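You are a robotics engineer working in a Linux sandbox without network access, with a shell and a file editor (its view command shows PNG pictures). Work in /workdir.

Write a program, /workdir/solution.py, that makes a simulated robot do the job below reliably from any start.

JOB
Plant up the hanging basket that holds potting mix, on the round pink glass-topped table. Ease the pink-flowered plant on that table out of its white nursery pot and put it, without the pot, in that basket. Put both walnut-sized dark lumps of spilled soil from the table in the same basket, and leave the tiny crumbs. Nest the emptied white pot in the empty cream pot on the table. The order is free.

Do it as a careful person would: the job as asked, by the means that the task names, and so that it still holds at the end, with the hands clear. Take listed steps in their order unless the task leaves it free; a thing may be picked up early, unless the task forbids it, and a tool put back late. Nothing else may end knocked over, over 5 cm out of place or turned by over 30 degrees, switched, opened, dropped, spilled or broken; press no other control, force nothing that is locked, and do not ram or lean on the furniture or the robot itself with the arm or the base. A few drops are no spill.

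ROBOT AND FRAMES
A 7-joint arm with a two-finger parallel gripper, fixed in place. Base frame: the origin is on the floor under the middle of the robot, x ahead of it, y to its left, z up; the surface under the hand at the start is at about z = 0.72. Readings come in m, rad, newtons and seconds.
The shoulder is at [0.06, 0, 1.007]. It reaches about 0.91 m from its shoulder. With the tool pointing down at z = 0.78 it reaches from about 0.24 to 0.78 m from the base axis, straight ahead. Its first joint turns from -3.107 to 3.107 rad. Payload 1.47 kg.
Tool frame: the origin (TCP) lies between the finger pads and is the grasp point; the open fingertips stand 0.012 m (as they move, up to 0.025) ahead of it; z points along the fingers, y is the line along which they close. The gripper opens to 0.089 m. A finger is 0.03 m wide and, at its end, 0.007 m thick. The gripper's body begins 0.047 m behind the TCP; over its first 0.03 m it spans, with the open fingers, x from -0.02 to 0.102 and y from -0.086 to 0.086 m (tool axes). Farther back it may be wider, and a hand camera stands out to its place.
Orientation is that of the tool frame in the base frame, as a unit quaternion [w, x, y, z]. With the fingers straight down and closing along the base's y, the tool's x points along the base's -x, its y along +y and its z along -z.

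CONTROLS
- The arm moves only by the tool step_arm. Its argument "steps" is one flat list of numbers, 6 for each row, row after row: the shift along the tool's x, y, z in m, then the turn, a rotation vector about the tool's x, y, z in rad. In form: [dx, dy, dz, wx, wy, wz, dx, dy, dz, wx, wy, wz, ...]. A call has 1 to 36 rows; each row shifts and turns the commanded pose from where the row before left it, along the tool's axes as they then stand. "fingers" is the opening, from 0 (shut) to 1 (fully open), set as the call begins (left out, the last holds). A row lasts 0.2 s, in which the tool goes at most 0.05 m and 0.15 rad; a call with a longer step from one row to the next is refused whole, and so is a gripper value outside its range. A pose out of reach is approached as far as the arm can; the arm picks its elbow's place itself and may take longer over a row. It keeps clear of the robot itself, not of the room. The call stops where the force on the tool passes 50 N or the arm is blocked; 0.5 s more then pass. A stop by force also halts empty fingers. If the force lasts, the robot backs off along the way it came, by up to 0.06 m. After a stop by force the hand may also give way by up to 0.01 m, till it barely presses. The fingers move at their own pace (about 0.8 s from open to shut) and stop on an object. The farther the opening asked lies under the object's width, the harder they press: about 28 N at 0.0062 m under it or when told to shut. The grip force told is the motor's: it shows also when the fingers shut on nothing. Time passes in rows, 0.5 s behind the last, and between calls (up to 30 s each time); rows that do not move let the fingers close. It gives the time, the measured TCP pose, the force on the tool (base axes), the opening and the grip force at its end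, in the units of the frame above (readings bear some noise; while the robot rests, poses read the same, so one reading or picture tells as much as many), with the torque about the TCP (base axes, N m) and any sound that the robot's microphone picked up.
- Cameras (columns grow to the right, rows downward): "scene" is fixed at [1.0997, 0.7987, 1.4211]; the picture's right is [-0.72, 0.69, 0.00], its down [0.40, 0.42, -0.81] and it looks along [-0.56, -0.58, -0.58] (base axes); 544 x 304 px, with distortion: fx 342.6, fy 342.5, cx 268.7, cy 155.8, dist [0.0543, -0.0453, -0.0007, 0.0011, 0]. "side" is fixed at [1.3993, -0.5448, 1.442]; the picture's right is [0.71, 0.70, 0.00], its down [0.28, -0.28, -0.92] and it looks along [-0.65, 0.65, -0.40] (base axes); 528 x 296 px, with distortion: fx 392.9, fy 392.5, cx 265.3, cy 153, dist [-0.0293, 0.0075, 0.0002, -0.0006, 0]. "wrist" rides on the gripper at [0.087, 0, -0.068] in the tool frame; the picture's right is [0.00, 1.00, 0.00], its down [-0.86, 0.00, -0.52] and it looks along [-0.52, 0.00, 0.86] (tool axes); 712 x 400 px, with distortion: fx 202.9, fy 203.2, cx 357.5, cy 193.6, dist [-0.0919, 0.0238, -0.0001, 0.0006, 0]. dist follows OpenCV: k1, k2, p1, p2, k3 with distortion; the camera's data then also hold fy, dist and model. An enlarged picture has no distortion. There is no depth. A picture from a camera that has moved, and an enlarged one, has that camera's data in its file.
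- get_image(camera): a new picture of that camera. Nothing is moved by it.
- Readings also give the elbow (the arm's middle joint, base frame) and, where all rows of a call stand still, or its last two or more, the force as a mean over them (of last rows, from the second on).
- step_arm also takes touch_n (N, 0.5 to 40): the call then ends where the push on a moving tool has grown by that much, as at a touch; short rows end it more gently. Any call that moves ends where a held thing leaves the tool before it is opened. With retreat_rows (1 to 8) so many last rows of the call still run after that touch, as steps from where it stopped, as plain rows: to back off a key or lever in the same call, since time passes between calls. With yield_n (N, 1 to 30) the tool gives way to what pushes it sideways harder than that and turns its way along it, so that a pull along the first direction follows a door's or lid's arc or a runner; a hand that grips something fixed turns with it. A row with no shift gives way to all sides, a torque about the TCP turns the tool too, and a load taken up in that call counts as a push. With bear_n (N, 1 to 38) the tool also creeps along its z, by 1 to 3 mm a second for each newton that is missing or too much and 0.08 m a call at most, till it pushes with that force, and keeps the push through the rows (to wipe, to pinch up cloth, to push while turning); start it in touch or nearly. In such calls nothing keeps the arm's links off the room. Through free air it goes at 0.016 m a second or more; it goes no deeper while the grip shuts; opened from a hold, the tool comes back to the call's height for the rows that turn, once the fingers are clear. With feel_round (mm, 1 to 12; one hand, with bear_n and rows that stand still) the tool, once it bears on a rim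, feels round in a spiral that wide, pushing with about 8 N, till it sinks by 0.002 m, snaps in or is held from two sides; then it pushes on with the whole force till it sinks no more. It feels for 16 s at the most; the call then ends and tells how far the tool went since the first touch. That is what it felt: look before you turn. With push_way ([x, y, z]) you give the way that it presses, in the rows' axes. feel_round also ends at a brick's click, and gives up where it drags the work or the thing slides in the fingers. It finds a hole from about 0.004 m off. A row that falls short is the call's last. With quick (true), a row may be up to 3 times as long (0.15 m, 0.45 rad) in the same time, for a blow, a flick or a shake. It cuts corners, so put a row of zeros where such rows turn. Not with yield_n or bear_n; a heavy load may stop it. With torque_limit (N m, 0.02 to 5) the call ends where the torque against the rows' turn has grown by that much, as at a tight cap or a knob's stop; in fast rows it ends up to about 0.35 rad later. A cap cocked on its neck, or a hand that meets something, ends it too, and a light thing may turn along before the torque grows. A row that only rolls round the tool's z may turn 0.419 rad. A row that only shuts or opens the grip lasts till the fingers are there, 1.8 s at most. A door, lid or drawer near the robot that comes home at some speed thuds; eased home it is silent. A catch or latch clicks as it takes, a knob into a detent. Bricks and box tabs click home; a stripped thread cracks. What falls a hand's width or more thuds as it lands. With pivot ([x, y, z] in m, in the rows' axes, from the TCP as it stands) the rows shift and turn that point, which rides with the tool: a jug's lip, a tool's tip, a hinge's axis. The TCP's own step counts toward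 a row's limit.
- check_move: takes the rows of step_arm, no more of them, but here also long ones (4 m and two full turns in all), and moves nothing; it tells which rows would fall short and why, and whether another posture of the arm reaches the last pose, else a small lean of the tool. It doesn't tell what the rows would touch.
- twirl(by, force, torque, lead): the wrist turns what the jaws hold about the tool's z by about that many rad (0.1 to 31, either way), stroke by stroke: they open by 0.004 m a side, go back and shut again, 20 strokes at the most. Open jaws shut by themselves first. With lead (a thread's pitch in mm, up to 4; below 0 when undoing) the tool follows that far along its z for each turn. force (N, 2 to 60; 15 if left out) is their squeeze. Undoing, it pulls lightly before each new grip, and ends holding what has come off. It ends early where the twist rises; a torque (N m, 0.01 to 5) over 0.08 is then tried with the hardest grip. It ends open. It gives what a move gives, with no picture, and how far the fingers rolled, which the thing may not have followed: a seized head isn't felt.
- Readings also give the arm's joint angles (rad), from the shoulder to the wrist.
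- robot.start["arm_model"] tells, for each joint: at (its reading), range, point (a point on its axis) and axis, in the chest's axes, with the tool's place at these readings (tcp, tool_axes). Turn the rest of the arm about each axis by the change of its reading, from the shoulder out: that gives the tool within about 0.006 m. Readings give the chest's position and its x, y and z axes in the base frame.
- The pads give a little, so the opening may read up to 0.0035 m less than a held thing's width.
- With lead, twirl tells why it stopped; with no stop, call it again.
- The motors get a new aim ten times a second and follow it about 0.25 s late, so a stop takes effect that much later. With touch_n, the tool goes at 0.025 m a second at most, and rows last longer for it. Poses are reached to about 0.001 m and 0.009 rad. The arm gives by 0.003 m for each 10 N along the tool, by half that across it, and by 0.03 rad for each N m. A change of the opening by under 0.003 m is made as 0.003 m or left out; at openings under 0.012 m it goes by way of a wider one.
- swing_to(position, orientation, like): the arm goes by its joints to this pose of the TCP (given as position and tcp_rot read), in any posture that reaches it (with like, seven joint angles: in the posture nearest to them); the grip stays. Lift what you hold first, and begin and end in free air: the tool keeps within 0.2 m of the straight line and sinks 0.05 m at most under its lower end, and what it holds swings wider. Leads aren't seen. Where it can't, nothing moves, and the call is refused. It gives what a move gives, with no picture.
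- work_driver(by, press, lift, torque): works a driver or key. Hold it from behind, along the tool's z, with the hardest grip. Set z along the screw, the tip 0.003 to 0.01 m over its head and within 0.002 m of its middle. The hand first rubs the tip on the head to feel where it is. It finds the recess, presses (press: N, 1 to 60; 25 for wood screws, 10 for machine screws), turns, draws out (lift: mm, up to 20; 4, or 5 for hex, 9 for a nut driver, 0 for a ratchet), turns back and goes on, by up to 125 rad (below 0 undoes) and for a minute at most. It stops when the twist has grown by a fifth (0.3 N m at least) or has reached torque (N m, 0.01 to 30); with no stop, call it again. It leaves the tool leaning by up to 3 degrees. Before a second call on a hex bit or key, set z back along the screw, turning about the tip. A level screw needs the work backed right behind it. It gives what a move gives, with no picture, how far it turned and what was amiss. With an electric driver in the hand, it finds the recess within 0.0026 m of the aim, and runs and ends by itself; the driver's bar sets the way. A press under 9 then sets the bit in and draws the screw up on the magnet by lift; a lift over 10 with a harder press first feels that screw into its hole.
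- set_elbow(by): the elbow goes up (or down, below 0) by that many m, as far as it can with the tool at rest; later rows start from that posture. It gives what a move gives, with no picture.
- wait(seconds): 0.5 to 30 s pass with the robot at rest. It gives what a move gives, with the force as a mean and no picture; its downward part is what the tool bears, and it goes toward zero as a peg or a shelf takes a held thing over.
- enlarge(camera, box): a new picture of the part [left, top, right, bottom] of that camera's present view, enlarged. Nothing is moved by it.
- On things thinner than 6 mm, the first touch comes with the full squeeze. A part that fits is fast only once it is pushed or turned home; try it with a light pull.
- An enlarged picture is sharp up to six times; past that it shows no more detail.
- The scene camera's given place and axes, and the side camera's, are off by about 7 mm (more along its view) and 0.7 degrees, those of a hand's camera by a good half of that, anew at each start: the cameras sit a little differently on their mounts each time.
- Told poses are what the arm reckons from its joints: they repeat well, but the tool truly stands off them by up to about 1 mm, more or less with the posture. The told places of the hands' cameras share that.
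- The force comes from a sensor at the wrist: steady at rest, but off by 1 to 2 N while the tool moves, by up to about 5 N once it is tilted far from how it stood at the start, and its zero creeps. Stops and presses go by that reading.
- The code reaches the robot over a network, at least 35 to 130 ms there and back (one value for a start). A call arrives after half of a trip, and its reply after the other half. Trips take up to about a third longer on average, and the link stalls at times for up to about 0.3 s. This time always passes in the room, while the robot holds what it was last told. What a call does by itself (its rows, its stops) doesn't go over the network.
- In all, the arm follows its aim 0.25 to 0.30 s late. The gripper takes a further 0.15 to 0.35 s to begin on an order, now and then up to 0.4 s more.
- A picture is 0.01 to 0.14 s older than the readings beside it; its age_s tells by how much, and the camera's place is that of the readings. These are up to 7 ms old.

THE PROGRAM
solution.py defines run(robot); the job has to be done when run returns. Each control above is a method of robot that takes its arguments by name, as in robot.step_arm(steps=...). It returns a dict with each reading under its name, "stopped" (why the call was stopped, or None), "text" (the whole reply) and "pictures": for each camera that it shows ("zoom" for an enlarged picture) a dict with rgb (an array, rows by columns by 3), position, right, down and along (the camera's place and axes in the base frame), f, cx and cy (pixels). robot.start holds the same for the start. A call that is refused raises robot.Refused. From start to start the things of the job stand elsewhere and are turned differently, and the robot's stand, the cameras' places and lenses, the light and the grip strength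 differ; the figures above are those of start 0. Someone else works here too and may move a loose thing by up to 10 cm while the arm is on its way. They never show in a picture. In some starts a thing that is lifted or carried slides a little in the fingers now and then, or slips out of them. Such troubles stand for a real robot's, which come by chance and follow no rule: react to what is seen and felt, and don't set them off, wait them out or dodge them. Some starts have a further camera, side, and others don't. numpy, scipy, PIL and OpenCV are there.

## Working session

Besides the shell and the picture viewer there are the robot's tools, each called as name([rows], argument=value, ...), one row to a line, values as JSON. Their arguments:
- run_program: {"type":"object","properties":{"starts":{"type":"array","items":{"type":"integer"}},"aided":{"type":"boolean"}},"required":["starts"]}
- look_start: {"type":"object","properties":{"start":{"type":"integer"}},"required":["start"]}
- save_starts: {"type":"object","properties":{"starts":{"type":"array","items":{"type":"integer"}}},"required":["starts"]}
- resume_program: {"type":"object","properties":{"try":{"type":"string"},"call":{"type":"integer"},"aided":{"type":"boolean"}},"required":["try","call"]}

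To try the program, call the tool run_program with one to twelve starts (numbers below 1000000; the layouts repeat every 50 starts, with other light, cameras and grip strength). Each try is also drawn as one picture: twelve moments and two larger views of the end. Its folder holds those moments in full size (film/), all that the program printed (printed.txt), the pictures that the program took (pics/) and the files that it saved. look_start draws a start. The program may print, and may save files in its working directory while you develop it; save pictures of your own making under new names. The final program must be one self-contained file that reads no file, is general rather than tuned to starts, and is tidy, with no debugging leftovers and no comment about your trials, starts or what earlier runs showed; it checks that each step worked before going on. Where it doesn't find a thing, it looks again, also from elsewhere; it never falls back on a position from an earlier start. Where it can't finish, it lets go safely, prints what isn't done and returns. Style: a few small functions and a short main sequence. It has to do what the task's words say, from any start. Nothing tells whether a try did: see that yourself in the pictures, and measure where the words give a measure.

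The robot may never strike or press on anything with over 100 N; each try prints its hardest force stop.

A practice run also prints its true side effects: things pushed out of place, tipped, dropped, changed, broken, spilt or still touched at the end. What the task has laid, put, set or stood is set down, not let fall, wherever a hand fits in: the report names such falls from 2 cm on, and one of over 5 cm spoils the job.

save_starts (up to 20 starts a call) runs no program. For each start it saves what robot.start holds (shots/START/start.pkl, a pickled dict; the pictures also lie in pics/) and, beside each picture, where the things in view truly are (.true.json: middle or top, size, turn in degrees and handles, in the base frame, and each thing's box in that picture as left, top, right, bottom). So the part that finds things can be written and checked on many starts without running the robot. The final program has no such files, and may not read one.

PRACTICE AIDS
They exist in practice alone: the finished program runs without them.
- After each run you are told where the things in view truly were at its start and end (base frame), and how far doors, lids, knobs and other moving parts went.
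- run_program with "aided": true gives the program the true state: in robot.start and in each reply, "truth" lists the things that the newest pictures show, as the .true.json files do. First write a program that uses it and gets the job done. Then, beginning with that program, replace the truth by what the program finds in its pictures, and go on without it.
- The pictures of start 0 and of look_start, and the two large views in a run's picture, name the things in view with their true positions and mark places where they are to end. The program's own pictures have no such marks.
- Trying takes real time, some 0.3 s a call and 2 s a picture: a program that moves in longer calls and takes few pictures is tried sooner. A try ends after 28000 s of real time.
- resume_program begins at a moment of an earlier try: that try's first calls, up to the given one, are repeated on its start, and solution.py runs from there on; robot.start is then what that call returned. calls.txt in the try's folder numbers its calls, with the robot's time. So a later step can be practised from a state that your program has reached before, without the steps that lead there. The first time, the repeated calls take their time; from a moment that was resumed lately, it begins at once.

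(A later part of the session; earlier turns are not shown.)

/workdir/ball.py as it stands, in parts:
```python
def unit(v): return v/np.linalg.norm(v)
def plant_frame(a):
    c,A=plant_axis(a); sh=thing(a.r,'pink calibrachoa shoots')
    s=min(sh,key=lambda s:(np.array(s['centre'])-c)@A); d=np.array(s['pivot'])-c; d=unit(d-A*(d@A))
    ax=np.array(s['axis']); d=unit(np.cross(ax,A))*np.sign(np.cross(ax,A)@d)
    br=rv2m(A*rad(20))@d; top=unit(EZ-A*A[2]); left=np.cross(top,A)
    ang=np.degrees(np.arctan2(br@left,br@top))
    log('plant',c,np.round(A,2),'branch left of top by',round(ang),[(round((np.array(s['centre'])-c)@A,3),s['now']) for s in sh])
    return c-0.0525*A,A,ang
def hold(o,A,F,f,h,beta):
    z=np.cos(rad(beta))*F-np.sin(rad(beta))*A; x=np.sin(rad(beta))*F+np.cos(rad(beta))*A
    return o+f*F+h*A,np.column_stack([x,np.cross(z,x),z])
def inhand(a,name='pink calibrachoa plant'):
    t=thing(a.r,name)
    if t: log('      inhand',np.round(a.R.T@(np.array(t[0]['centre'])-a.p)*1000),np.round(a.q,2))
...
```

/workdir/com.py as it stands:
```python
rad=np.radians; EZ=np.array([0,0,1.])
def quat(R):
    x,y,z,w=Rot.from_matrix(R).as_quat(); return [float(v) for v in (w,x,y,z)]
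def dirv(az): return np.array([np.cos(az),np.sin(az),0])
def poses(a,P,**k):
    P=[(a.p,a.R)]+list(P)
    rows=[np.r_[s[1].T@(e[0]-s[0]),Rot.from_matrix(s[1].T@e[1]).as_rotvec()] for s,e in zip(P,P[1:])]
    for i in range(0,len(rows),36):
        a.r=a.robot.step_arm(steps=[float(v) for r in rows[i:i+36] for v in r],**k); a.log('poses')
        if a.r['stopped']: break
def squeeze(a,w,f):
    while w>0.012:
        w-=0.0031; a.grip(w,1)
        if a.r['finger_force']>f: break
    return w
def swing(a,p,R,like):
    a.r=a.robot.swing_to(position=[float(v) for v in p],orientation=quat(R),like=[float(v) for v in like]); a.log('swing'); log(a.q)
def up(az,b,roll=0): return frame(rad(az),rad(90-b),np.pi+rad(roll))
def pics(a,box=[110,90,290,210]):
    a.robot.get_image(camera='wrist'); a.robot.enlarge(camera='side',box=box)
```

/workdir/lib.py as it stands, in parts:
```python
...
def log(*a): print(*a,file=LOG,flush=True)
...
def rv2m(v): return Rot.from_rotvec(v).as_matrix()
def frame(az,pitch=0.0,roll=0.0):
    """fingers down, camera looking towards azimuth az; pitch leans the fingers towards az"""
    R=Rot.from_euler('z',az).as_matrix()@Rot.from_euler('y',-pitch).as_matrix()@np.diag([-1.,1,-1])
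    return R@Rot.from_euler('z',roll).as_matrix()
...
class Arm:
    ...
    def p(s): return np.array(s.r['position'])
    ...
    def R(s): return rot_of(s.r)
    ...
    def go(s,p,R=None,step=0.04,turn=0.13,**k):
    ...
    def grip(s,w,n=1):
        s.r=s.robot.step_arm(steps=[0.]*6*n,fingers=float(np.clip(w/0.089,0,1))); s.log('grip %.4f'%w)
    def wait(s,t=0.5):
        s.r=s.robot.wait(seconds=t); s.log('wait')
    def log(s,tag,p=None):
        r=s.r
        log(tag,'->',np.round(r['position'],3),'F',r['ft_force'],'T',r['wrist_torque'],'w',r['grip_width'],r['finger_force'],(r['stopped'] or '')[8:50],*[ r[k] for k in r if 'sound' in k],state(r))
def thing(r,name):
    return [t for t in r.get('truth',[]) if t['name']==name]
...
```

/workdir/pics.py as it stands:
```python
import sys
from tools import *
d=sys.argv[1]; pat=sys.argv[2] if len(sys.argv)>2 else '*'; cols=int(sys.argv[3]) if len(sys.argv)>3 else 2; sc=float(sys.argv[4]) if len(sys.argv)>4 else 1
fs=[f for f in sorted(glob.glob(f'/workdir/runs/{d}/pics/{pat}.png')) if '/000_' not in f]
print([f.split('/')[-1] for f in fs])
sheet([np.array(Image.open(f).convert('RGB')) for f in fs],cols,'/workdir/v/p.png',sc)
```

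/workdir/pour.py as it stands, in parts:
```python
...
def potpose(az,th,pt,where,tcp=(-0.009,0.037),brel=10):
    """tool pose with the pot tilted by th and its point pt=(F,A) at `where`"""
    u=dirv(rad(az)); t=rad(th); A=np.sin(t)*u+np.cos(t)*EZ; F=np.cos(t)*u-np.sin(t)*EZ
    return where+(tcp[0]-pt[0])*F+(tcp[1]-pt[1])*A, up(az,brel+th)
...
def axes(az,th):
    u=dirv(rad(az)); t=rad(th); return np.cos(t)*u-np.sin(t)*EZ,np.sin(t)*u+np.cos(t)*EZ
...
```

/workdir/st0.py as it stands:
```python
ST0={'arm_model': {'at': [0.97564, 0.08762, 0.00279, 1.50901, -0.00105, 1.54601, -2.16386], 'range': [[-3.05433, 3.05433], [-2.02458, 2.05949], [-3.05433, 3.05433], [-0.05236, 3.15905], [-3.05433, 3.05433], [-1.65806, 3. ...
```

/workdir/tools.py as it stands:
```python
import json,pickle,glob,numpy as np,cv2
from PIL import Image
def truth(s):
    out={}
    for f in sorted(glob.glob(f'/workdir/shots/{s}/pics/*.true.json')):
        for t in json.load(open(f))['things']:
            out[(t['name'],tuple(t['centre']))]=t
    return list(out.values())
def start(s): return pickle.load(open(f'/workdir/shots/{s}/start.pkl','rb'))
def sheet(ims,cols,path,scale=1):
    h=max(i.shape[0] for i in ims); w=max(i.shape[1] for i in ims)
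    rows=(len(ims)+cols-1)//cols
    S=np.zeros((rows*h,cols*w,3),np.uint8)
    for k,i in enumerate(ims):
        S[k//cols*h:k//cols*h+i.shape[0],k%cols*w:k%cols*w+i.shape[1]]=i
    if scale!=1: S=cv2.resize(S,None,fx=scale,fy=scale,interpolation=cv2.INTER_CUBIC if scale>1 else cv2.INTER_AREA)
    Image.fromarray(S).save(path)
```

View /workdir/v/p.png

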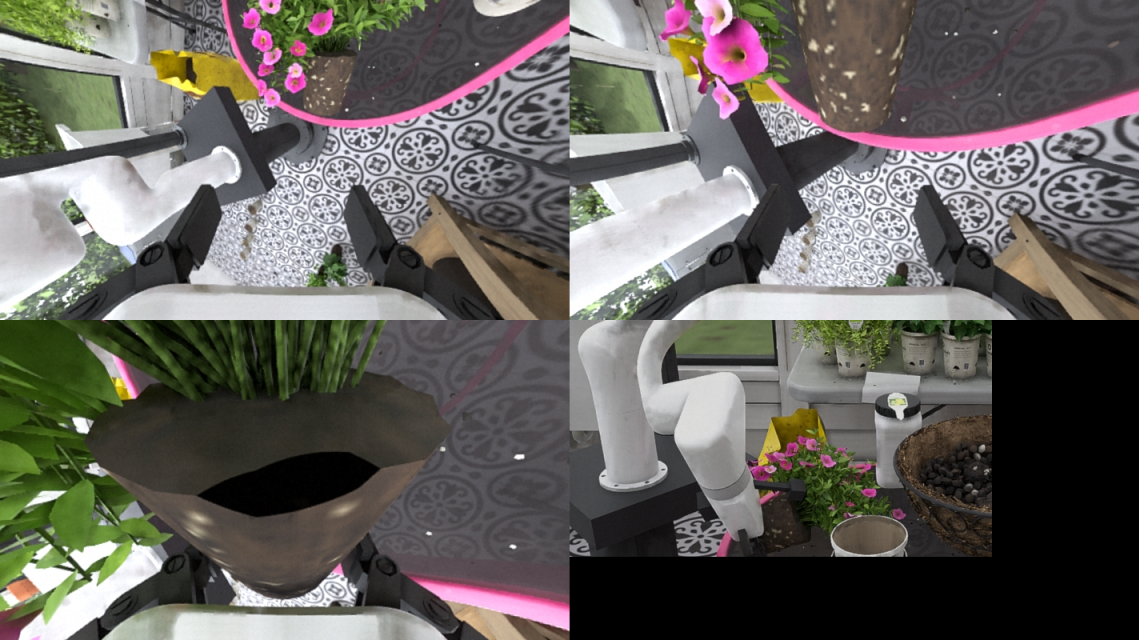

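```bash
cd /workdir
cat > e36.py <<'E'
def run(robot):
    a=Arm(robot); B=np.array([0.679,0.379,0.72]); beta=10; h=0.02
    R0=a.R; A=R0@[np.cos(rad(beta)),0,-np.sin(rad(beta))]; p0=a.p
    w=unit(np.cross(A,EZ))*np.arccos(A[2])
    L=[(p0+[0,0,0.06*s],rv2m(w*s)@R0) for s in np.linspace(0,0.95,19)[1:]]
    for i in (0,6,12): poses(a,L[i:i+6]); inhand(a)
    az=70; u=dirv(rad(az)); k=dict(tcp=(-0.004,h),brel=beta)
    a.go(*potpose(az,2,(0,0),np.r_[a.p[:2],0.91],**k),step=0.02); inhand(a)
    T=B+0.05*u
    a.go(*potpose(az,2,(0,0),np.r_[T[:2],0.91],**k),step=0.025); inhand(a); pics(a,[200,60,400,200]); a.wait()
    a.go(*potpose(az,14,(0,0),np.r_[T[:2],0.86],**k),step=0.01); inhand(a)
    for i in range(3):
        a.go(a.p-[0,0,0.06],step=0.004,touch_n=3); inhand(a)
    pics(a,[200,60,400,200]); a.wait()
    a.grip(0.089); a.wait(); a.go(a.p-0.07*a.R[:,2],step=0.008); inhand(a)
    a.go(a.p-0.08*a.R[:,2]+[0,0,0.03],step=0.02); a.go(a.p-0.05*u+[0,0,0.15]); pics(a,[200,60,400,200]); a.wait()
E
cat lib.py st0.py trial2.py com.py pour.py ball.py e36.py > solution.py
```

```text
(no output)
```

resume_program(try="runs/047_start0", call=144, aided=true)

```text
start 0: the program ran to its end; ended at 301 s after 23 calls; force stops 0; side effects: none; picture: runs/048_start0/film.png
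truly, at the start (base frame, m): pink calibrachoa plant middle [0.413, 0.158, 0.776], turned -45.0 degrees; planted hanging basket middle [0.679, 0.379, 0.798], turned -35.0 degrees; soil clod middle [0.441, -0.01, 0.736], turned 29.0 degrees; soil clod middle [0.57, 0.038, 0.732], turned -29.0 degrees; pink calibrachoa nursery pot middle [0.413, 0.158, 0.781], turned -165.0 degrees; spare nursery pot middle [0.707, 0.057, 0.781], turned -45.0 degrees; plant label middle [0.417, 0.374, 0.89], turned 51.0 degrees; plant food jar lid middle [0.395, 0.393, 0.88], turned -39.0 degrees; pink calibrachoa shoots middle [0.412, 0.221, 0.901], turned to 0.2 degrees (shut 0.0, open -50.0); plant food jar middle [0.395, 0.393, 0.803], turned -39.0 degrees; pink calibrachoa shoots middle [0.343, 0.167, 0.874], turned to 0.2 degrees (shut 0.0, open -50.0); pink calibrachoa shoots middle [0.473, 0.154, 0.904], turned to 0.1 degrees (shut 0.0, open -50.0); pink calibrachoa shoots middle [0.419, 0.096, 0.896], turned to 0.1 degrees (shut 0.0, open -50.0); basket hanger hook middle [0.481, 0.474, 0.723], turned 15.0 degrees
truly, at the end (base frame, m): pink calibrachoa plant middle [0.518, 0.061, 0.77], turned 172.0 degrees; planted hanging basket middle [0.678, 0.378, 0.798], turned -35.0 degrees; soil clod middle [0.596, 0.396, 0.802], turned 39.0 degrees; soil clod middle [0.714, 0.29, 0.825], turned -19.0 degrees; pink calibrachoa nursery pot middle [0.707, 0.046, 0.816], turned 168.0 degrees; spare nursery pot middle [0.707, 0.046, 0.781], turned -42.0 degrees; pink calibrachoa shoots middle [0.544, 0.163, 0.829], turned to -0.2 degrees (shut 0.0, open -50.0); pink calibrachoa shoots middle [0.465, 0.145, 0.869], turned to -1.9 degrees (shut 0.0, open -50.0); plant label middle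 [0.417, 0.374, 0.89], turned 51.0 degrees; plant food jar lid middle [0.395, 0.393, 0.88], turned -39.0 degrees; pink calibrachoa shoots middle [0.468, 0.189, 0.778], turned to -16.3 degrees (shut 0.0, open -50.0); pink calibrachoa shoots middle [0.418, 0.157, 0.798], turned to -3.0 degrees (shut 0.0, open -50.0); plant food jar middle [0.395, 0.393, 0.803], turned -39.0 degrees; basket hanger hook middle [0.481, 0.474, 0.723], turned 15.0 degrees
truly, parts that move: pink calibrachoa shoots turns from 0 (shut) to -50 (open) degrees: 0.2 at the start, 0.2 to 0.2 on the way, 0.2 at the end; pink calibrachoa shoots turns from 0 (shut) to -50 (open) degrees: 0.2 at the start, 0.2 to 0.2 on the way, 0.2 at the end; pink calibrachoa shoots turns from 0 (shut) to -50 (open) degrees: 0.1 at the start, 0.1 to 0.1 on the way, 0.1 at the end; pink calibrachoa shoots turns from 0 (shut) to -50 (open) degrees: 0.1 at the start, 0.1 to 0.1 on the way, 0.1 at the end; pink calibrachoa shoots turns from 0 (shut) to -50 (open) degrees: -1.6 at the start, -4.3 to -1.6 on the way, -4.3 at the end; pink calibrachoa shoots turns from 0 (shut) to -50 (open) degrees: -9.4 at the start, -9.4 to -9.4 on the way, -9.4 at the end; pink calibrachoa shoots turns from 0 (shut) to -50 (open) degrees: -1.4 at the start, -1.4 to -1.4 on the way, -1.4 at the end; pink calibrachoa shoots turns from 0 (shut) to -50 (open) degrees: -6.6 at the start, -6.6 to -6.6 on the way, -6.6 at the end
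```

```bash
cd /workdir; cat runs/048_start0/log.txt | cut -c1-300 | sed 's/pot \[[^]]*\] t[0-9]*//'; cat runs/048_start0/printed.txt; tail -1 runs/048_start0/calls.txt; python pics.py 048_start0 '*[tm]' 2 0.8
```

```text
poses -> [0.426 0.033 0.782] F [0.7, 1.2, -3.1] T [-0.18, 0.12, 0.02] w 0.0749 15.2  | pl [0.44, 0.061, 0.792] y-25 t78  sh -0.2 -7.3 -1.3 -1.5
      inhand [31. -0. 10.] [ 0.24  0.25 -0.48  2.43  0.96  1.02 -2.09]
poses -> [0.426 0.032 0.802] F [1.3, 2.3, -4.0] T [-0.12, 0.13, 0.07] w 0.0743 15.4  | pl [0.435, 0.059, 0.813] y-15 t87  sh -0.0 -9.4 -1.3 -1.5
      inhand [25. -0. 18.] [ 0.06  0.31 -0.47  2.45  1.18  1.27 -2.53]
poses -> [0.426 0.033 0.819] F [1.5, 2.3, -2.8] T [-0.03, 0.11, 0.08] w 0.074 16.7  | pl [0.432, 0.058, 0.836] y-12 t91  sh -5.1 -0.0 -1.5 -1.3
      inhand [22. -1. 21.] [-0.13  0.48 -0.43  2.4   1.29  1.61 -2.88]
go -> [0.426 0.03  0.931] F [1.9, 2.7, -0.4] T [0.0, 0.02, 0.02] w 0.0664 0.1 in row 6: the held thing left the tool; th | pl [0.493, 0.123, 0.875] y-43 t112  sh -9.6 -6.5 -0.6 19.8
      inhand [-31.  32. 120.] [-0.12  0.03 -0.48  2.56  1.25  1.53 -2.62]
go -> [0.697 0.422 0.931] F [1.4, 2.2, -0.7] T [0.03, 0.02, 0.04] w 0.0704 0.1  | pl [0.518, 0.061, 0.77] y172 t69  sh - -1.9 - -2.5
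      inhand [-241.  -44. -358.] [ 0.43  0.74 -0.01  1.51  1.94  0.85 -2.3 ]
wait -> [0.697 0.422 0.931] F [1.2, 2.2, -0.6] T [0.02, 0.02, 0.03] w 0.0704 0.0  | pl [0.518, 0.061, 0.77] y172 t69  sh - -1.9 - -2.5
go -> [0.696 0.427 0.881] F [1.0, 2.2, -0.5] T [-0.07, 0.05, -0.01] w 0.0704 0.0  | pl [0.518, 0.061, 0.77] y172 t69  sh - -1.9 - -2.5
      inhand [-267.  -41. -324.] [ 0.51  0.81 -0.06  1.44  1.76  0.71 -2.13]
go -> [0.696 0.427 0.821] F [2.4, 2.5, 1.1] T [-0.11, 0.13, 0.08] w 0.0704 0.0  | pl [0.518, 0.061, 0.77] y172 t69  sh - -1.9 - -2.5
      inhand [-213.  -41. -349.] [ 0.51  0.92 -0.07  1.4   1.84  0.73 -2.24]
go -> [0.701 0.43  0.815] F [1.0, 2.2, 1.4] T [-0.15, 0.1, 0.0] w 0.0704 0.1 in row 8: the arm was blocked (hand on som | pl [0.518, 0.061, 0.77] y172 t69  sh - -1.9 - -2.5
      inhand [-203.  -46. -358.] [ 0.5   0.96 -0.06  1.36  1.86  0.73 -2.27]
go -> [0.703 0.43  0.815] F [1.1, 2.5, 1.2] T [-0.15, 0.1, 0.01] w 0.0704 0.1 in row 4: the force on the tool changed by | pl [0.518, 0.061, 0.77] y172 t69  sh - -1.9 - -2.5
      inhand [-202.  -46. -360.] [ 0.5   0.96 -0.06  1.36  1.86  0.73 -2.27]
wait -> [0.702 0.43  0.816] F [1.3, 2.7, 0.5] T [-0.11, 0.08, 0.0] w 0.0704 0.1  | pl [0.518, 0.061, 0.77] y172 t69  sh - -1.9 - -2.5
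grip 0.0890 -> [0.702 0.43  0.817] F [1.7, 2.7, 1.3] T [-0.11, 0.07, 0.03] w 0.0887 0.1  | pl [0.518, 0.061, 0.77] y172 t69  sh - -1.9 - -2.5
wait -> [0.702 0.43  0.816] F [1.7, 2.6, 1.5] T [-0.11, 0.07, 0.04] w 0.0887 0.0  | pl [0.518, 0.061, 0.77] y172 t69  sh - -1.9 - -2.5
go -> [0.679 0.371 0.844] F [1.2, 2.4, -0.6] T [-0.06, 0.05, 0.0] w 0.0887 0.1  | pl [0.513, 0.057, 0.771] y164 t68  sh - -1.9 - -3.2
      inhand [-205.  -49. -295.] [ 0.43  0.76 -0.06  1.62  1.85  0.8  -2.35]
go -> [0.653 0.301 0.906] F [1.1, 2.2, -0.6] T [-0.07, 0.05, 0.01] w 0.0887 0.1  | pl [0.518, 0.061, 0.77] y172 t70  sh - -1.9 - -3.0
go -> [0.637 0.254 1.055] F [1.5, 2.3, -0.8] T [-0.03, 0.05, 0.05] w 0.0887 0.0  | pl [0.518, 0.061, 0.77] y172 t70  sh - -1.9 - -3.0
wait -> [0.637 0.254 1.056] F [1.5, 2.2, -0.7] T [-0.03, 0.06, 0.06] w 0.0887 0.1  | pl [0.518, 0.061, 0.77] y172 t70  sh - -1.9 - -3.0
167 300.9 s wait
['191_wrist.png', '192_zoom.png', '198_wrist.png', '199_zoom.png', '207_wrist.png', '208_zoom.png']
```

View /workdir/v/p.png

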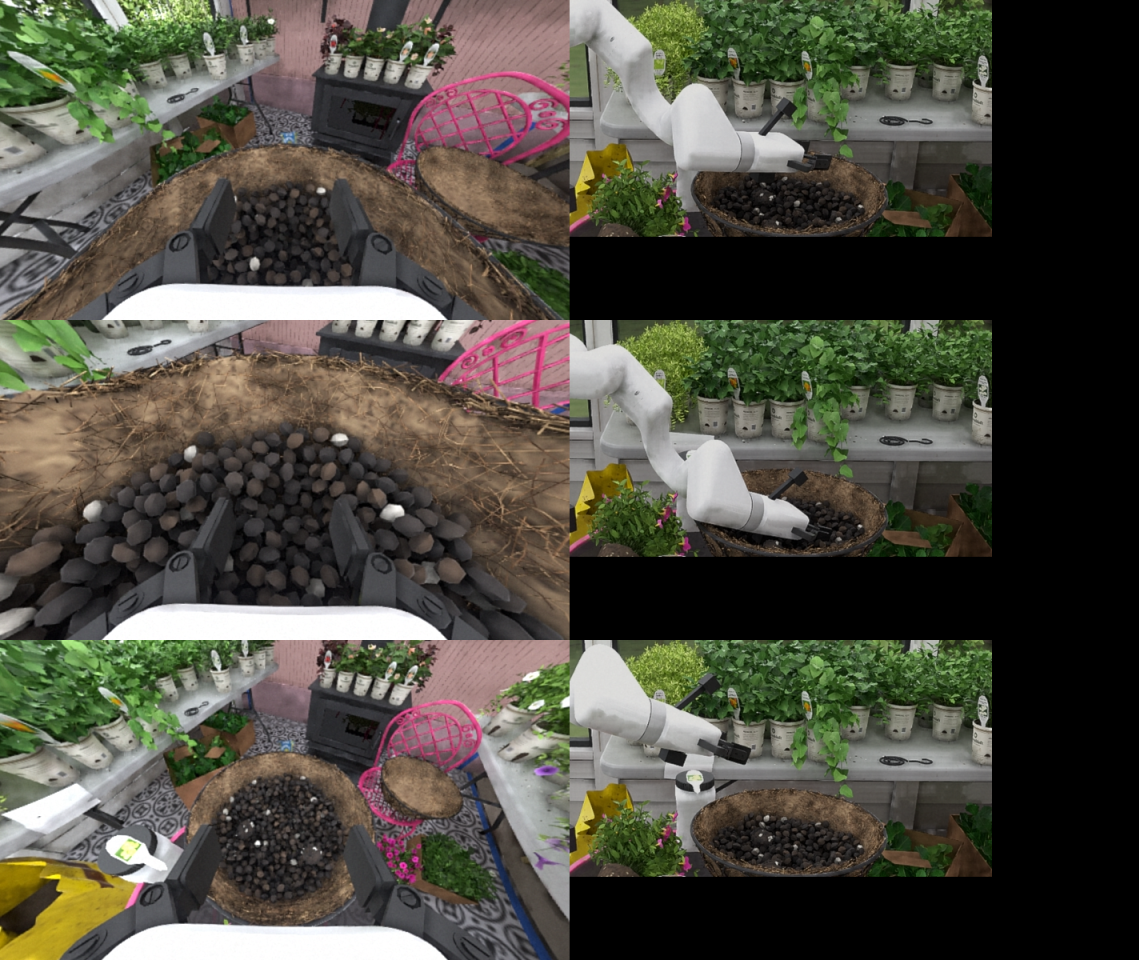

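```bash
cd /workdir
cat >> ball.py <<'E'
def holdd(o,A,F,f,h,beta):
    p,R=hold(o,A,F,f,h,beta); return p,R@np.diag([-1.,-1,1])
def ballgrasp2(a,h=0.06,beta=13,force=14):
    a.robot.get_image(camera='scene'); a.wait()
    o,A,ang=plant_frame(a); top=unit(EZ-A*A[2])
    chi=0 if abs(ang)>60 else -np.sign(ang)*min(32,60-abs(ang))
    F=-(rv2m(-A*rad(chi))@top); log('chi',chi,F)
    p,R=holdd(o,A,F,-0.11,0.01,beta)
    a.go(p*[1,1,0]+[0,0,1.02],R,fingers=1.0); a.robot.get_image(camera='wrist'); a.go(p,R); a.robot.get_image(camera='wrist')
    for f,hh in ((-0.03,0.015),(-0.005,0.025),(-0.004,0.045),(-0.004,h)):
        a.go(*holdd(o,A,F,f,hh,beta),step=0.008)
    w=squeeze(a,0.086,force); a.wait(); inhand(a); pics(a,[100,100,280,220]); a.wait()
    return o,A,F
E
cat > e37.py <<'E'
def run(robot):
    a=Arm(robot); B=np.array([0.679,0.379,0.72]); beta=13; h=0.06
    a.go([0.5,0.0,1.05],frame(rad(80)))
    o,A,F=ballgrasp2(a)
    R0=a.R; p0=a.p
    w=unit(np.cross(A,EZ))*np.arccos(A[2])
    L=[(p0+[0,0,0.1*s],rv2m(w*s)@R0) for s in np.linspace(0,0.95,19)[1:]]
    for i in (0,6,12): poses(a,L[i:i+6]); inhand(a)
    az=70; u=dirv(rad(az))
    def pose(th,o):
        F,A=axes(az,th); return holdd(np.array(o),A,F,-0.004,h,beta)
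    a.go(*pose(0,np.r_[a.p[:2],0.925]),step=0.02); inhand(a)
    T=B+0.04*u
    a.go(*pose(0,np.r_[T[:2],0.925]),step=0.025); inhand(a); pics(a,[200,60,400,200]); a.wait()
    a.go(*pose(8,np.r_[T[:2],0.86]),step=0.01); inhand(a)
E
cat lib.py st0.py trial2.py com.py pour.py ball.py e37.py > solution.py
```

```text
(no output)
```

resume_program(try="runs/046_start0", call=125, aided=true)

```text
start 0: the program ran to its end; ended at 271 s after 26 calls; force stops 0; side effects: pink main is still touched; pink main shoots1 is still touched; picture: runs/049_start0/film.png
truly, at the start (base frame, m): pink calibrachoa plant middle [0.413, 0.158, 0.776], turned -45.0 degrees; planted hanging basket middle [0.679, 0.379, 0.798], turned -35.0 degrees; soil clod middle [0.441, -0.01, 0.736], turned 29.0 degrees; soil clod middle [0.57, 0.038, 0.732], turned -29.0 degrees; pink calibrachoa nursery pot middle [0.413, 0.158, 0.781], turned -165.0 degrees; spare nursery pot middle [0.707, 0.057, 0.781], turned -45.0 degrees; plant label middle [0.417, 0.374, 0.89], turned 51.0 degrees; plant food jar lid middle [0.395, 0.393, 0.88], turned -39.0 degrees; pink calibrachoa shoots middle [0.412, 0.221, 0.901], turned to 0.2 degrees (shut 0.0, open -50.0); plant food jar middle [0.395, 0.393, 0.803], turned -39.0 degrees; pink calibrachoa shoots middle [0.343, 0.167, 0.874], turned to 0.2 degrees (shut 0.0, open -50.0); pink calibrachoa shoots middle [0.473, 0.154, 0.904], turned to 0.1 degrees (shut 0.0, open -50.0); pink calibrachoa shoots middle [0.419, 0.096, 0.896], turned to 0.1 degrees (shut 0.0, open -50.0); basket hanger hook middle [0.481, 0.474, 0.723], turned 15.0 degrees
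truly, at the end (base frame, m): pink calibrachoa plant middle [0.694, 0.424, 0.914], turned -58.0 degrees; planted hanging basket middle [0.679, 0.379, 0.798], turned -35.0 degrees; soil clod middle [0.597, 0.397, 0.803], turned 40.0 degrees; soil clod middle [0.715, 0.291, 0.825], turned -20.0 degrees; pink calibrachoa nursery pot middle [0.707, 0.046, 0.816], turned 168.0 degrees; spare nursery pot middle [0.707, 0.046, 0.781], turned -42.0 degrees; pink calibrachoa shoots middle [0.647, 0.471, 1.019], turned to -10.3 degrees (shut 0.0, open -50.0); pink calibrachoa shoots middle [0.697, 0.392, 1.044], turned to -0.0 degrees (shut 0.0, open -50.0); pink calibrachoa shoots middle [0.765, 0.434, 1.035], turned to 0.8 degrees (shut 0.0, open -50.0); pink calibrachoa shoots middle [0.719, 0.513, 1.019], turned to 0.7 degrees (shut 0.0, open -50.0); plant label middle [0.417, 0.374, 0.89], turned 51.0 degrees; basket hanger hook middle [0.481, 0.474, 0.723], turned 15.0 degrees; plant food jar lid middle [0.395, 0.393, 0.88], turned -39.0 degrees; plant food jar middle [0.395, 0.393, 0.803], turned -39.0 degrees; soil crumb middle [0.382, 0.219, 0.725], turned -45.0 degrees; soil crumb middle [0.339, 0.305, 0.724], turned -45.0 degrees
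truly, parts that move: pink calibrachoa shoots turns from 0 (shut) to -50 (open) degrees: 0.2 at the start, 0.2 to 0.2 on the way, 0.2 at the end; pink calibrachoa shoots turns from 0 (shut) to -50 (open) degrees: 0.2 at the start, 0.2 to 0.2 on the way, 0.2 at the end; pink calibrachoa shoots turns from 0 (shut) to -50 (open) degrees: 0.1 at the start, 0.1 to 0.1 on the way, 0.1 at the end; pink calibrachoa shoots turns from 0 (shut) to -50 (open) degrees: 0.1 at the start, 0.1 to 0.1 on the way, 0.1 at the end; pink calibrachoa shoots turns from 0 (shut) to -50 (open) degrees: -1.6 at the start, -1.6 to -1.6 on the way, -1.6 at the end; pink calibrachoa shoots turns from 0 (shut) to -50 (open) degrees: -9.4 at the start, -9.4 to -9.4 on the way, -9.4 at the end; pink calibrachoa shoots turns from 0 (shut) to -50 (open) degrees: -1.4 at the start, -10.4 to -1.4 on the way, -10.4 at the end; pink calibrachoa shoots turns from 0 (shut) to -50 (open) degrees: -6.6 at the start, -6.7 to -6.6 on the way, -6.7 at the end
```

```bash
cd /workdir; cat runs/049_start0/log.txt | cut -c1-300 | sed 's/pot \[[^]]*\] t[0-9]*//'; cat runs/049_start0/printed.txt; tail -1 runs/049_start0/calls.txt; python pics.py 049_start0 '*[tm]' 2 0.8
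```

```text
go -> [5.010e-01 1.000e-03 1.051e+00] F [0.3, -0.5, 0.1] T [0.08, 0.04, 0.0] w 0.02 0.1  | pl [0.44, 0.052, 0.77] y-40 t69  sh -9.4 -6.6 -1.4 -1.6
wait -> [0.501 0.    1.051] F [0.4, -0.5, 0.0] T [0.08, 0.05, -0.01] w 0.02 0.0  | pl [0.44, 0.052, 0.77] y-40 t69  sh -9.4 -6.6 -1.4 -1.6
plant [0.44  0.052 0.77 ] [0.59 0.73 0.35] branch left of top by 28 [(np.float64(0.121), -1.6), (np.float64(0.099), -1.4), (np.float64(0.135), -9.4), (np.float64(0.132), -6.6)]
chi -31.509594303381082 [-0.21862278  0.56134691 -0.79818151]
go -> [ 0.439 -0.041  1.02 ] F [0.6, 1.1, 0.4] T [-0.16, 0.05, 0.07] w 0.0887 0.1  | pl [0.44, 0.052, 0.77] y-40 t69  sh -9.4 -6.6 -1.4 -1.6
go -> [ 0.438 -0.041  0.842] F [0.4, 0.6, 0.4] T [-0.09, 0.01, 0.03] w 0.0887 0.1  | pl [0.44, 0.052, 0.77] y-40 t69  sh -9.4 -6.6 -1.4 -1.6
go -> [0.424 0.008 0.781] F [0.5, 0.6, 0.8] T [-0.12, 0.01, 0.03] w 0.0887 0.1  | pl [0.44, 0.052, 0.77] y-40 t69  sh -9.4 -6.6 -1.4 -1.6
go -> [0.425 0.03  0.765] F [0.2, 0.7, 0.7] T [-0.12, -0.02, 0.03] w 0.0887 0.0  | pl [0.44, 0.052, 0.77] y-40 t69  sh -9.4 -6.6 -1.4 -1.6
go -> [0.436 0.045 0.77 ] F [0.2, 0.3, 0.6] T [-0.09, 0.0, 0.05] w 0.0887 0.0  | pl [0.44, 0.052, 0.77] y-40 t69  sh -9.4 -6.7 -10.4 -1.6
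go -> [0.445 0.055 0.776] F [-0.1, 0.1, 0.2] T [-0.08, -0.04, 0.06] w 0.0887 0.1  | pl [0.441, 0.052, 0.77] y-40 t69  sh -10.6 -6.6 -19.4 -4.8
grip 0.0829 -> [0.445 0.054 0.776] F [0.3, -0.1, 0.1] T [-0.08, -0.01, 0.06] w 0.0832 0.5  | pl [0.44, 0.053, 0.77] y-41 t69  sh -11.1 -8.0 -17.2 -3.7
grip 0.0798 -> [0.446 0.055 0.776] F [0.6, 0.6, 0.8] T [-0.09, 0.03, 0.03] w 0.0832 17.6  | pl [0.44, 0.054, 0.77] y-41 t69  sh -11.1 -8.0 -17.2 -3.8
wait -> [0.446 0.055 0.776] F [0.6, 0.6, 0.8] T [-0.08, 0.01, 0.03] w 0.0832 18.3  | pl [0.44, 0.054, 0.77] y-41 t69  sh -11.1 -8.0 -17.2 -3.8
      inhand [5. 1. 7.] [ 0.72  0.52 -0.82  2.15  0.78  1.24  1.48]
wait -> [0.446 0.055 0.776] F [0.8, 0.6, 0.8] T [-0.08, 0.01, 0.03] w 0.0832 17.6  | pl [0.44, 0.054, 0.77] y-41 t69  sh -11.1 -8.0 -17.2 -3.8
poses -> [0.446 0.055 0.808] F [1.2, 1.5, -3.5] T [-0.21, 0.12, 0.1] w 0.0832 17.7  | pl [0.442, 0.056, 0.8] y-41 t48  sh 1.0 0.8 -17.0 -3.4
      inhand [5. 0. 7.] [ 0.6   0.35 -0.81  2.29  0.95  1.23  1.13]
poses -> [0.446 0.055 0.839] F [1.4, 2.2, -3.8] T [-0.18, 0.13, 0.15] w 0.0832 17.6  | pl [0.444, 0.058, 0.831] y-42 t26  sh 1.0 0.8 -16.8 -3.3
      inhand [6. 0. 7.] [ 0.43  0.32 -0.78  2.35  1.14  1.4   0.76]
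poses -> [0.445 0.055 0.871] F [1.4, 2.6, -4.0] T [-0.06, 0.06, 0.11] w 0.0832 17.7  | pl [0.445, 0.06, 0.864] y-43 t4  sh 0.9 0.8 -16.7 -3.1
      inhand [6. 0. 7.] [ 0.24  0.4  -0.72  2.34  1.28  1.71  0.42]
go -> [0.443 0.052 0.986] F [1.4, 2.4, -4.0] T [-0.03, 0.04, 0.04] w 0.0832 17.8  | pl [0.445, 0.057, 0.979] y-56 t2  sh 0.9 0.8 -16.4 -2.7
      inhand [5. 0. 7.] [ 0.28 -0.2  -0.76  2.57  1.23  1.37  0.74]
go -> [0.692 0.412 0.986] F [1.4, 2.3, -4.2] T [0.0, 0.03, 0.04] w 0.0824 16.5  | pl [0.693, 0.417, 0.98] y-58 t6  sh 0.8 0.7 -10.4 -0.0
      inhand [5. 0. 6.] [ 0.7   0.66 -0.39  1.56  1.99  0.99  1.  ]
wait -> [0.692 0.412 0.986] F [1.5, 2.3, -4.2] T [0.0, 0.04, 0.05] w 0.0824 16.0  | pl [0.692, 0.417, 0.98] y-58 t6  sh 0.8 0.7 -10.4 -0.0
go -> [0.694 0.42  0.921] F [1.4, 2.5, -3.7] T [-0.12, 0.08, 0.03] w 0.0824 16.5  | pl [0.694, 0.424, 0.914] y-58 t14  sh 0.8 0.7 -10.3 -0.0
      inhand [5. 1. 6.] [ 0.72  0.76 -0.39  1.5   1.91  0.9   1.05]
151 271.0 s step_arm
['167_wrist.png', '169_wrist.png', '178_wrist.png', '179_zoom.png', '187_wrist.png', '188_zoom.png']
```

View /workdir/v/p.png

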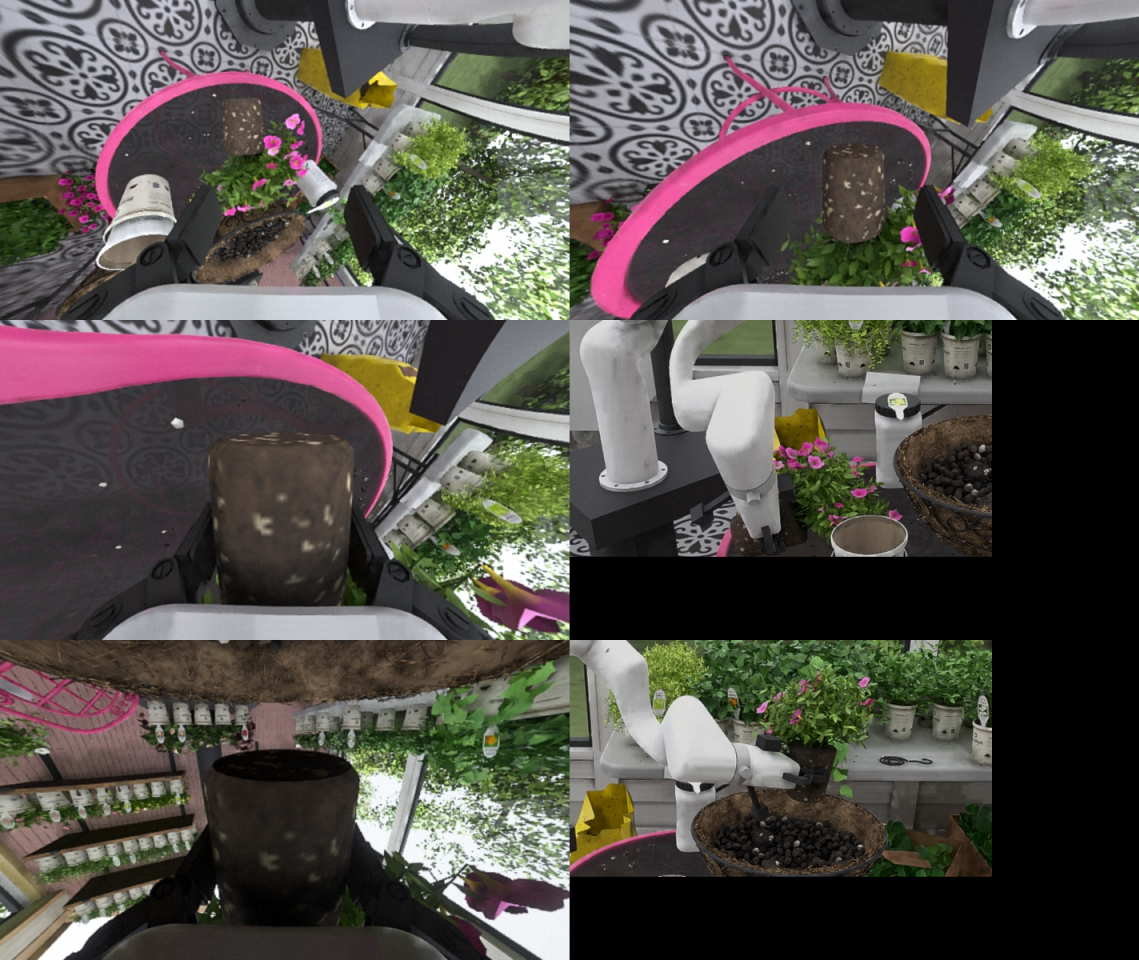

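```bash
cd /workdir
cat > e38.py <<'E'
def run(robot):
    a=Arm(robot); u=dirv(rad(70))
    for i in range(9):
        a.go(a.p-[0,0,0.01],step=0.003,touch_n=8); inhand(a)
        if a.r['stopped']: break
    pics(a,[200,60,400,200]); a.wait()
    a.grip(0.089); a.wait(); a.go(a.p-0.05*a.R[:,2]+[0,0,0.01],step=0.005); inhand(a)
    a.go(a.p-0.04*u+[0,0,0.03],frame(rad(70),rad(55)),step=0.01); a.go(a.p-0.04*u+[0,0,0.05],frame(rad(70),rad(40)),step=0.01)
    a.go(a.p-0.02*u+[0,0,0.15]); pics(a,[200,60,400,200]); a.wait(3)
E
cat lib.py st0.py trial2.py com.py pour.py ball.py e38.py > solution.py
```

```text
(no output)
```

resume_program(try="runs/049_start0", call=151, aided=true)

```text
start 0: the program ran to its end; ended at 302 s after 21 calls; force stops 0; side effects: something was spilt; picture: runs/050_start0/film.png
truly, at the start (base frame, m): pink calibrachoa plant middle [0.413, 0.158, 0.776], turned -45.0 degrees; planted hanging basket middle [0.679, 0.379, 0.798], turned -35.0 degrees; soil clod middle [0.441, -0.01, 0.736], turned 29.0 degrees; soil clod middle [0.57, 0.038, 0.732], turned -29.0 degrees; pink calibrachoa nursery pot middle [0.413, 0.158, 0.781], turned -165.0 degrees; spare nursery pot middle [0.707, 0.057, 0.781], turned -45.0 degrees; plant label middle [0.417, 0.374, 0.89], turned 51.0 degrees; plant food jar lid middle [0.395, 0.393, 0.88], turned -39.0 degrees; pink calibrachoa shoots middle [0.412, 0.221, 0.901], turned to 0.2 degrees (shut 0.0, open -50.0); plant food jar middle [0.395, 0.393, 0.803], turned -39.0 degrees; pink calibrachoa shoots middle [0.343, 0.167, 0.874], turned to 0.2 degrees (shut 0.0, open -50.0); pink calibrachoa shoots middle [0.473, 0.154, 0.904], turned to 0.1 degrees (shut 0.0, open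 -50.0); pink calibrachoa shoots middle [0.419, 0.096, 0.896], turned to 0.1 degrees (shut 0.0, open -50.0); basket hanger hook middle [0.481, 0.474, 0.723], turned 15.0 degrees
truly, at the end (base frame, m): pink calibrachoa plant middle [0.707, 0.427, 0.839], turned -48.0 degrees; planted hanging basket middle [0.676, 0.369, 0.798], turned -35.0 degrees; soil clod middle [0.594, 0.387, 0.803], turned 40.0 degrees; soil clod middle [0.712, 0.281, 0.825], turned -18.0 degrees; pink calibrachoa nursery pot middle [0.707, 0.046, 0.816], turned 168.0 degrees; spare nursery pot middle [0.707, 0.046, 0.781], turned -42.0 degrees; pink calibrachoa shoots middle [0.741, 0.418, 0.968], turned to -0.4 degrees (shut 0.0, open -50.0); pink calibrachoa shoots middle [0.665, 0.482, 0.937], turned to -0.3 degrees (shut 0.0, open -50.0); pink calibrachoa shoots middle [0.795, 0.467, 0.942], turned to -2.7 degrees (shut 0.0, open -50.0); pink calibrachoa shoots middle [0.74, 0.529, 0.931], turned to -5.8 degrees (shut 0.0, open -50.0); plant label middle [0.417, 0.374, 0.89], turned 51.0 degrees; plant food jar lid middle [0.395, 0.393, 0.88], turned -39.0 degrees; plant food jar middle [0.395, 0.393, 0.803], turned -39.0 degrees; basket hanger hook middle [0.481, 0.474, 0.723], turned 15.0 degrees
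truly, parts that move: pink calibrachoa shoots turns from 0 (shut) to -50 (open) degrees: 0.2 at the start, 0.2 to 0.2 on the way, 0.2 at the end; pink calibrachoa shoots turns from 0 (shut) to -50 (open) degrees: 0.2 at the start, 0.2 to 0.2 on the way, 0.2 at the end; pink calibrachoa shoots turns from 0 (shut) to -50 (open) degrees: 0.1 at the start, 0.1 to 0.1 on the way, 0.1 at the end; pink calibrachoa shoots turns from 0 (shut) to -50 (open) degrees: 0.1 at the start, 0.1 to 0.1 on the way, 0.1 at the end; pink calibrachoa shoots turns from 0 (shut) to -50 (open) degrees: -1.6 at the start, -1.6 to -1.6 on the way, -1.6 at the end; pink calibrachoa shoots turns from 0 (shut) to -50 (open) degrees: -9.4 at the start, -9.4 to -9.4 on the way, -9.4 at the end; pink calibrachoa shoots turns from 0 (shut) to -50 (open) degrees: -1.4 at the start, -10.4 to -1.4 on the way, -10.4 at the end; pink calibrachoa shoots turns from 0 (shut) to -50 (open) degrees: -6.6 at the start, -6.7 to -6.6 on the way, -6.7 at the end
```

```bash
cd /workdir; cat runs/050_start0/log.txt | cut -c1-300 | sed 's/pot \[[^]]*\] t[0-9]*//'; cat runs/050_start0/printed.txt; tail -1 runs/050_start0/calls.txt; python pics.py 050_start0 '*[tm]' 2 0.8
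```

```text
go -> [0.694 0.421 0.91 ] F [1.3, 2.2, -4.0] T [-0.09, 0.07, 0.04] w 0.0832 18.4  | pl [0.695, 0.425, 0.903] y-55 t10  sh 0.9 0.8 -15.6 -1.6
      inhand [5. 0. 6.] [ 0.71  0.78 -0.38  1.5   1.93  0.9   1.03]
go -> [0.694 0.421 0.901] F [1.5, 2.3, -4.1] T [-0.07, 0.06, 0.05] w 0.0832 17.6  | pl [0.695, 0.425, 0.893] y-55 t10  sh 0.9 0.8 -15.5 -1.5
      inhand [6. 0. 7.] [ 0.7   0.79 -0.37  1.5   1.94  0.9   1.01]
go -> [0.693 0.421 0.891] F [1.4, 2.3, -4.2] T [-0.05, 0.05, 0.03] w 0.0832 18.0  | pl [0.694, 0.425, 0.884] y-55 t10  sh 0.9 0.8 -15.5 -1.4
      inhand [5. 1. 7.] [ 0.7   0.81 -0.36  1.5   1.96  0.9   0.99]
go -> [0.694 0.421 0.881] F [1.4, 2.3, -3.9] T [-0.09, 0.07, 0.05] w 0.0832 17.5  | pl [0.695, 0.425, 0.874] y-55 t10  sh 0.9 0.8 -15.4 -1.3
      inhand [5. 0. 7.] [ 0.69  0.83 -0.36  1.49  1.97  0.9   0.97]
go -> [0.694 0.42  0.872] F [1.3, 2.2, -2.8] T [-0.15, 0.09, 0.04] w 0.0832 17.6  | pl [0.694, 0.424, 0.864] y-55 t11  sh 0.9 0.8 -15.3 -1.2
      inhand [6. 1. 6.] [ 0.71  0.85 -0.39  1.49  2.    0.92  0.96]
go -> [0.694 0.421 0.862] F [2.1, 1.9, -0.5] T [-0.2, 0.1, 0.09] w 0.0832 18.2  | pl [0.695, 0.425, 0.855] y-55 t12  sh 0.9 0.8 -14.5 -0.6
      inhand [5. 0. 7.] [ 0.71  0.87 -0.38  1.48  2.    0.92  0.95]
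go -> [0.695 0.421 0.855] F [2.2, 2.3, 3.8] T [-0.34, 0.1, 0.1] w 0.0832 18.2  | pl [0.695, 0.424, 0.848] y-55 t13  sh 0.9 0.8 -13.1 -0.6
      inhand [6. 1. 6.] [ 0.7   0.88 -0.38  1.47  2.01  0.92  0.94]
go -> [0.695 0.421 0.849] F [2.1, 2.3, 7.6] T [-0.46, 0.2, 0.14] w 0.0832 17.2  | pl [0.696, 0.424, 0.842] y-55 t14  sh 0.9 0.8 -12.5 -0.6
      inhand [6. 0. 5.] [ 0.7   0.9  -0.37  1.46  2.02  0.92  0.93]
go -> [0.696 0.422 0.842] F [2.9, 2.9, 9.8] T [-0.42, 0.11, 0.11] w 0.0828 17.5  | pl [0.696, 0.424, 0.836] y-55 t18  sh 0.9 0.3 -10.5 -0.6
      inhand [5. 0. 4.] [ 0.69  0.92 -0.36  1.45  2.03  0.92  0.91]
wait -> [0.696 0.422 0.842] F [3.1, 3.2, 9.8] T [-0.42, 0.12, 0.12] w 0.0828 17.7  | pl [0.696, 0.424, 0.836] y-55 t18  sh 0.8 0.3 -10.5 -0.6
grip 0.0890 -> [0.697 0.424 0.847] F [2.4, 1.1, 0.9] T [-0.24, 0.08, 0.09] w 0.0887 0.1  | pl [0.706, 0.438, 0.84] y-49 t29  sh -0.1 -6.3 -3.0 -0.4
wait -> [0.696 0.424 0.847] F [2.8, 1.0, 1.3] T [-0.25, 0.07, 0.09] w 0.0887 0.2  | pl [0.706, 0.439, 0.84] y-49 t29  sh -0.2 -6.3 -3.0 -0.4
go -> [0.677 0.378 0.859] F [3.2, 4.9, 0.6] T [-0.06, 0.04, 0.14] w 0.0887 0.0  | pl [0.708, 0.437, 0.839] y-49 t28  sh -0.6 -5.9 -0.3 -0.4
   SHORT 0.016 0.006 [0.658, 0.771, -0.365, 1.642, 1.988, 0.969, 0.862] time_s: 292.9 position: [0.6774, 0.3782, 0.8593] tcp_rot: [0.464, -0.474, 0.675, 0.322] ft_force: [3.2, 4.9, 0.6] wrist_torque: [-0.06, 0.04, 0.14] grip_width: 0.0887 finger_force: 0.0 joint angles: [
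      inhand [-5. -8. 69.] [ 0.66  0.77 -0.36  1.64  1.99  0.97  0.86]
go -> [0.663 0.348 0.89 ] F [3.5, 11.5, 0.1] T [0.19, 0.04, -0.11] w 0.0887 0.1  | pl [0.708, 0.436, 0.839] y-48 t28  sh -1.2 -6.1 -0.3 -0.4
   SHORT 0.007 0.018 [0.737, 0.632, -0.454, 1.702, 1.653, 0.864, 1.141] time_s: 294.8 position: [0.6631, 0.3476, 0.8903] tcp_rot: [0.38, -0.509, 0.723, 0.273] ft_force: [3.5, 11.5, 0.1] wrist_torque: [0.19, 0.04, -0.11] grip_width: 0.0887 finger_force: 0.1 joint angles: [
go -> [0.65  0.303 0.94 ] F [0.3, 1.5, -0.9] T [-0.11, 0.0, -0.05] w 0.0887 0.1  | pl [0.707, 0.427, 0.839] y-48 t28  sh -2.7 -5.8 -0.3 -0.4
   SHORT 0.007 0.02 [0.894, 0.506, -0.654, 1.717, 1.173, 0.866, 1.552] time_s: 296.8 position: [0.6497, 0.3028, 0.9395] tcp_rot: [0.277, -0.536, 0.775, 0.189] ft_force: [0.3, 1.5, -0.9] wrist_torque: [-0.11, 0.0, -0.05] grip_width: 0.0887 finger_force: 0.1 joint angles: 
go -> [0.643 0.284 1.09 ] F [0.9, 1.4, -0.4] T [-0.14, 0.08, 0.01] w 0.0887 0.1  | pl [0.707, 0.427, 0.839] y-48 t28  sh -2.7 -5.8 -0.3 -0.4
wait -> [0.643 0.284 1.089] F [0.7, 1.6, -0.4] T [-0.14, 0.06, -0.01] w 0.0887 0.1  | pl [0.707, 0.427, 0.839] y-48 t28  sh -2.7 -5.8 -0.3 -0.4
172 302.3 s wait
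['202_wrist.png', '203_zoom.png', '212_wrist.png', '213_zoom.png']
```

View /workdir/v/p.png

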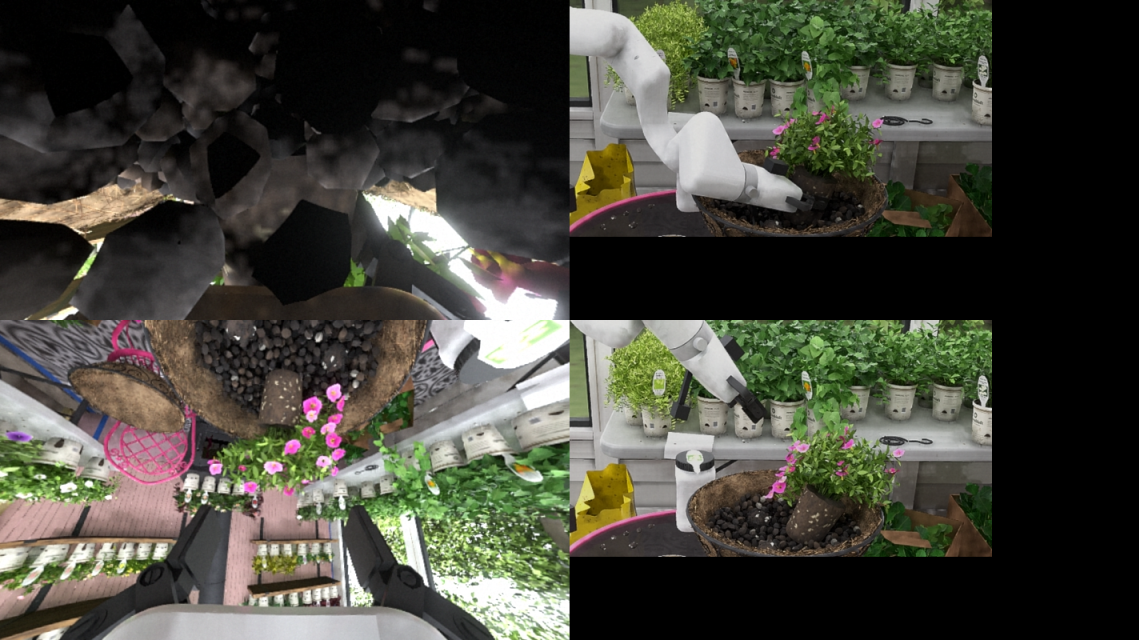

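```bash
cd /workdir
cat > e39.py <<'E'
def run(robot):
    a=Arm(robot); B=np.array(thing(a.r,'planted hanging basket')[0]['centre']); az=np.arctan2(B[1],B[0])+rad(35)
    u=dirv(az); v=dirv(az+np.pi/2); R=frame(az,rad(0))
    a.go([0.5,0.25,1.12],R)
    for d in (-0.025,0.025):
        a.go(np.r_[B[:2],1.0]-0.07*u+d*v,R); robot.get_image(camera='wrist'); robot.enlarge(camera='wrist',box=[196,20,516,260])
E
cat lib.py st0.py trial2.py com.py pour.py ball.py e39.py > solution.py
```

```text
(no output)
```

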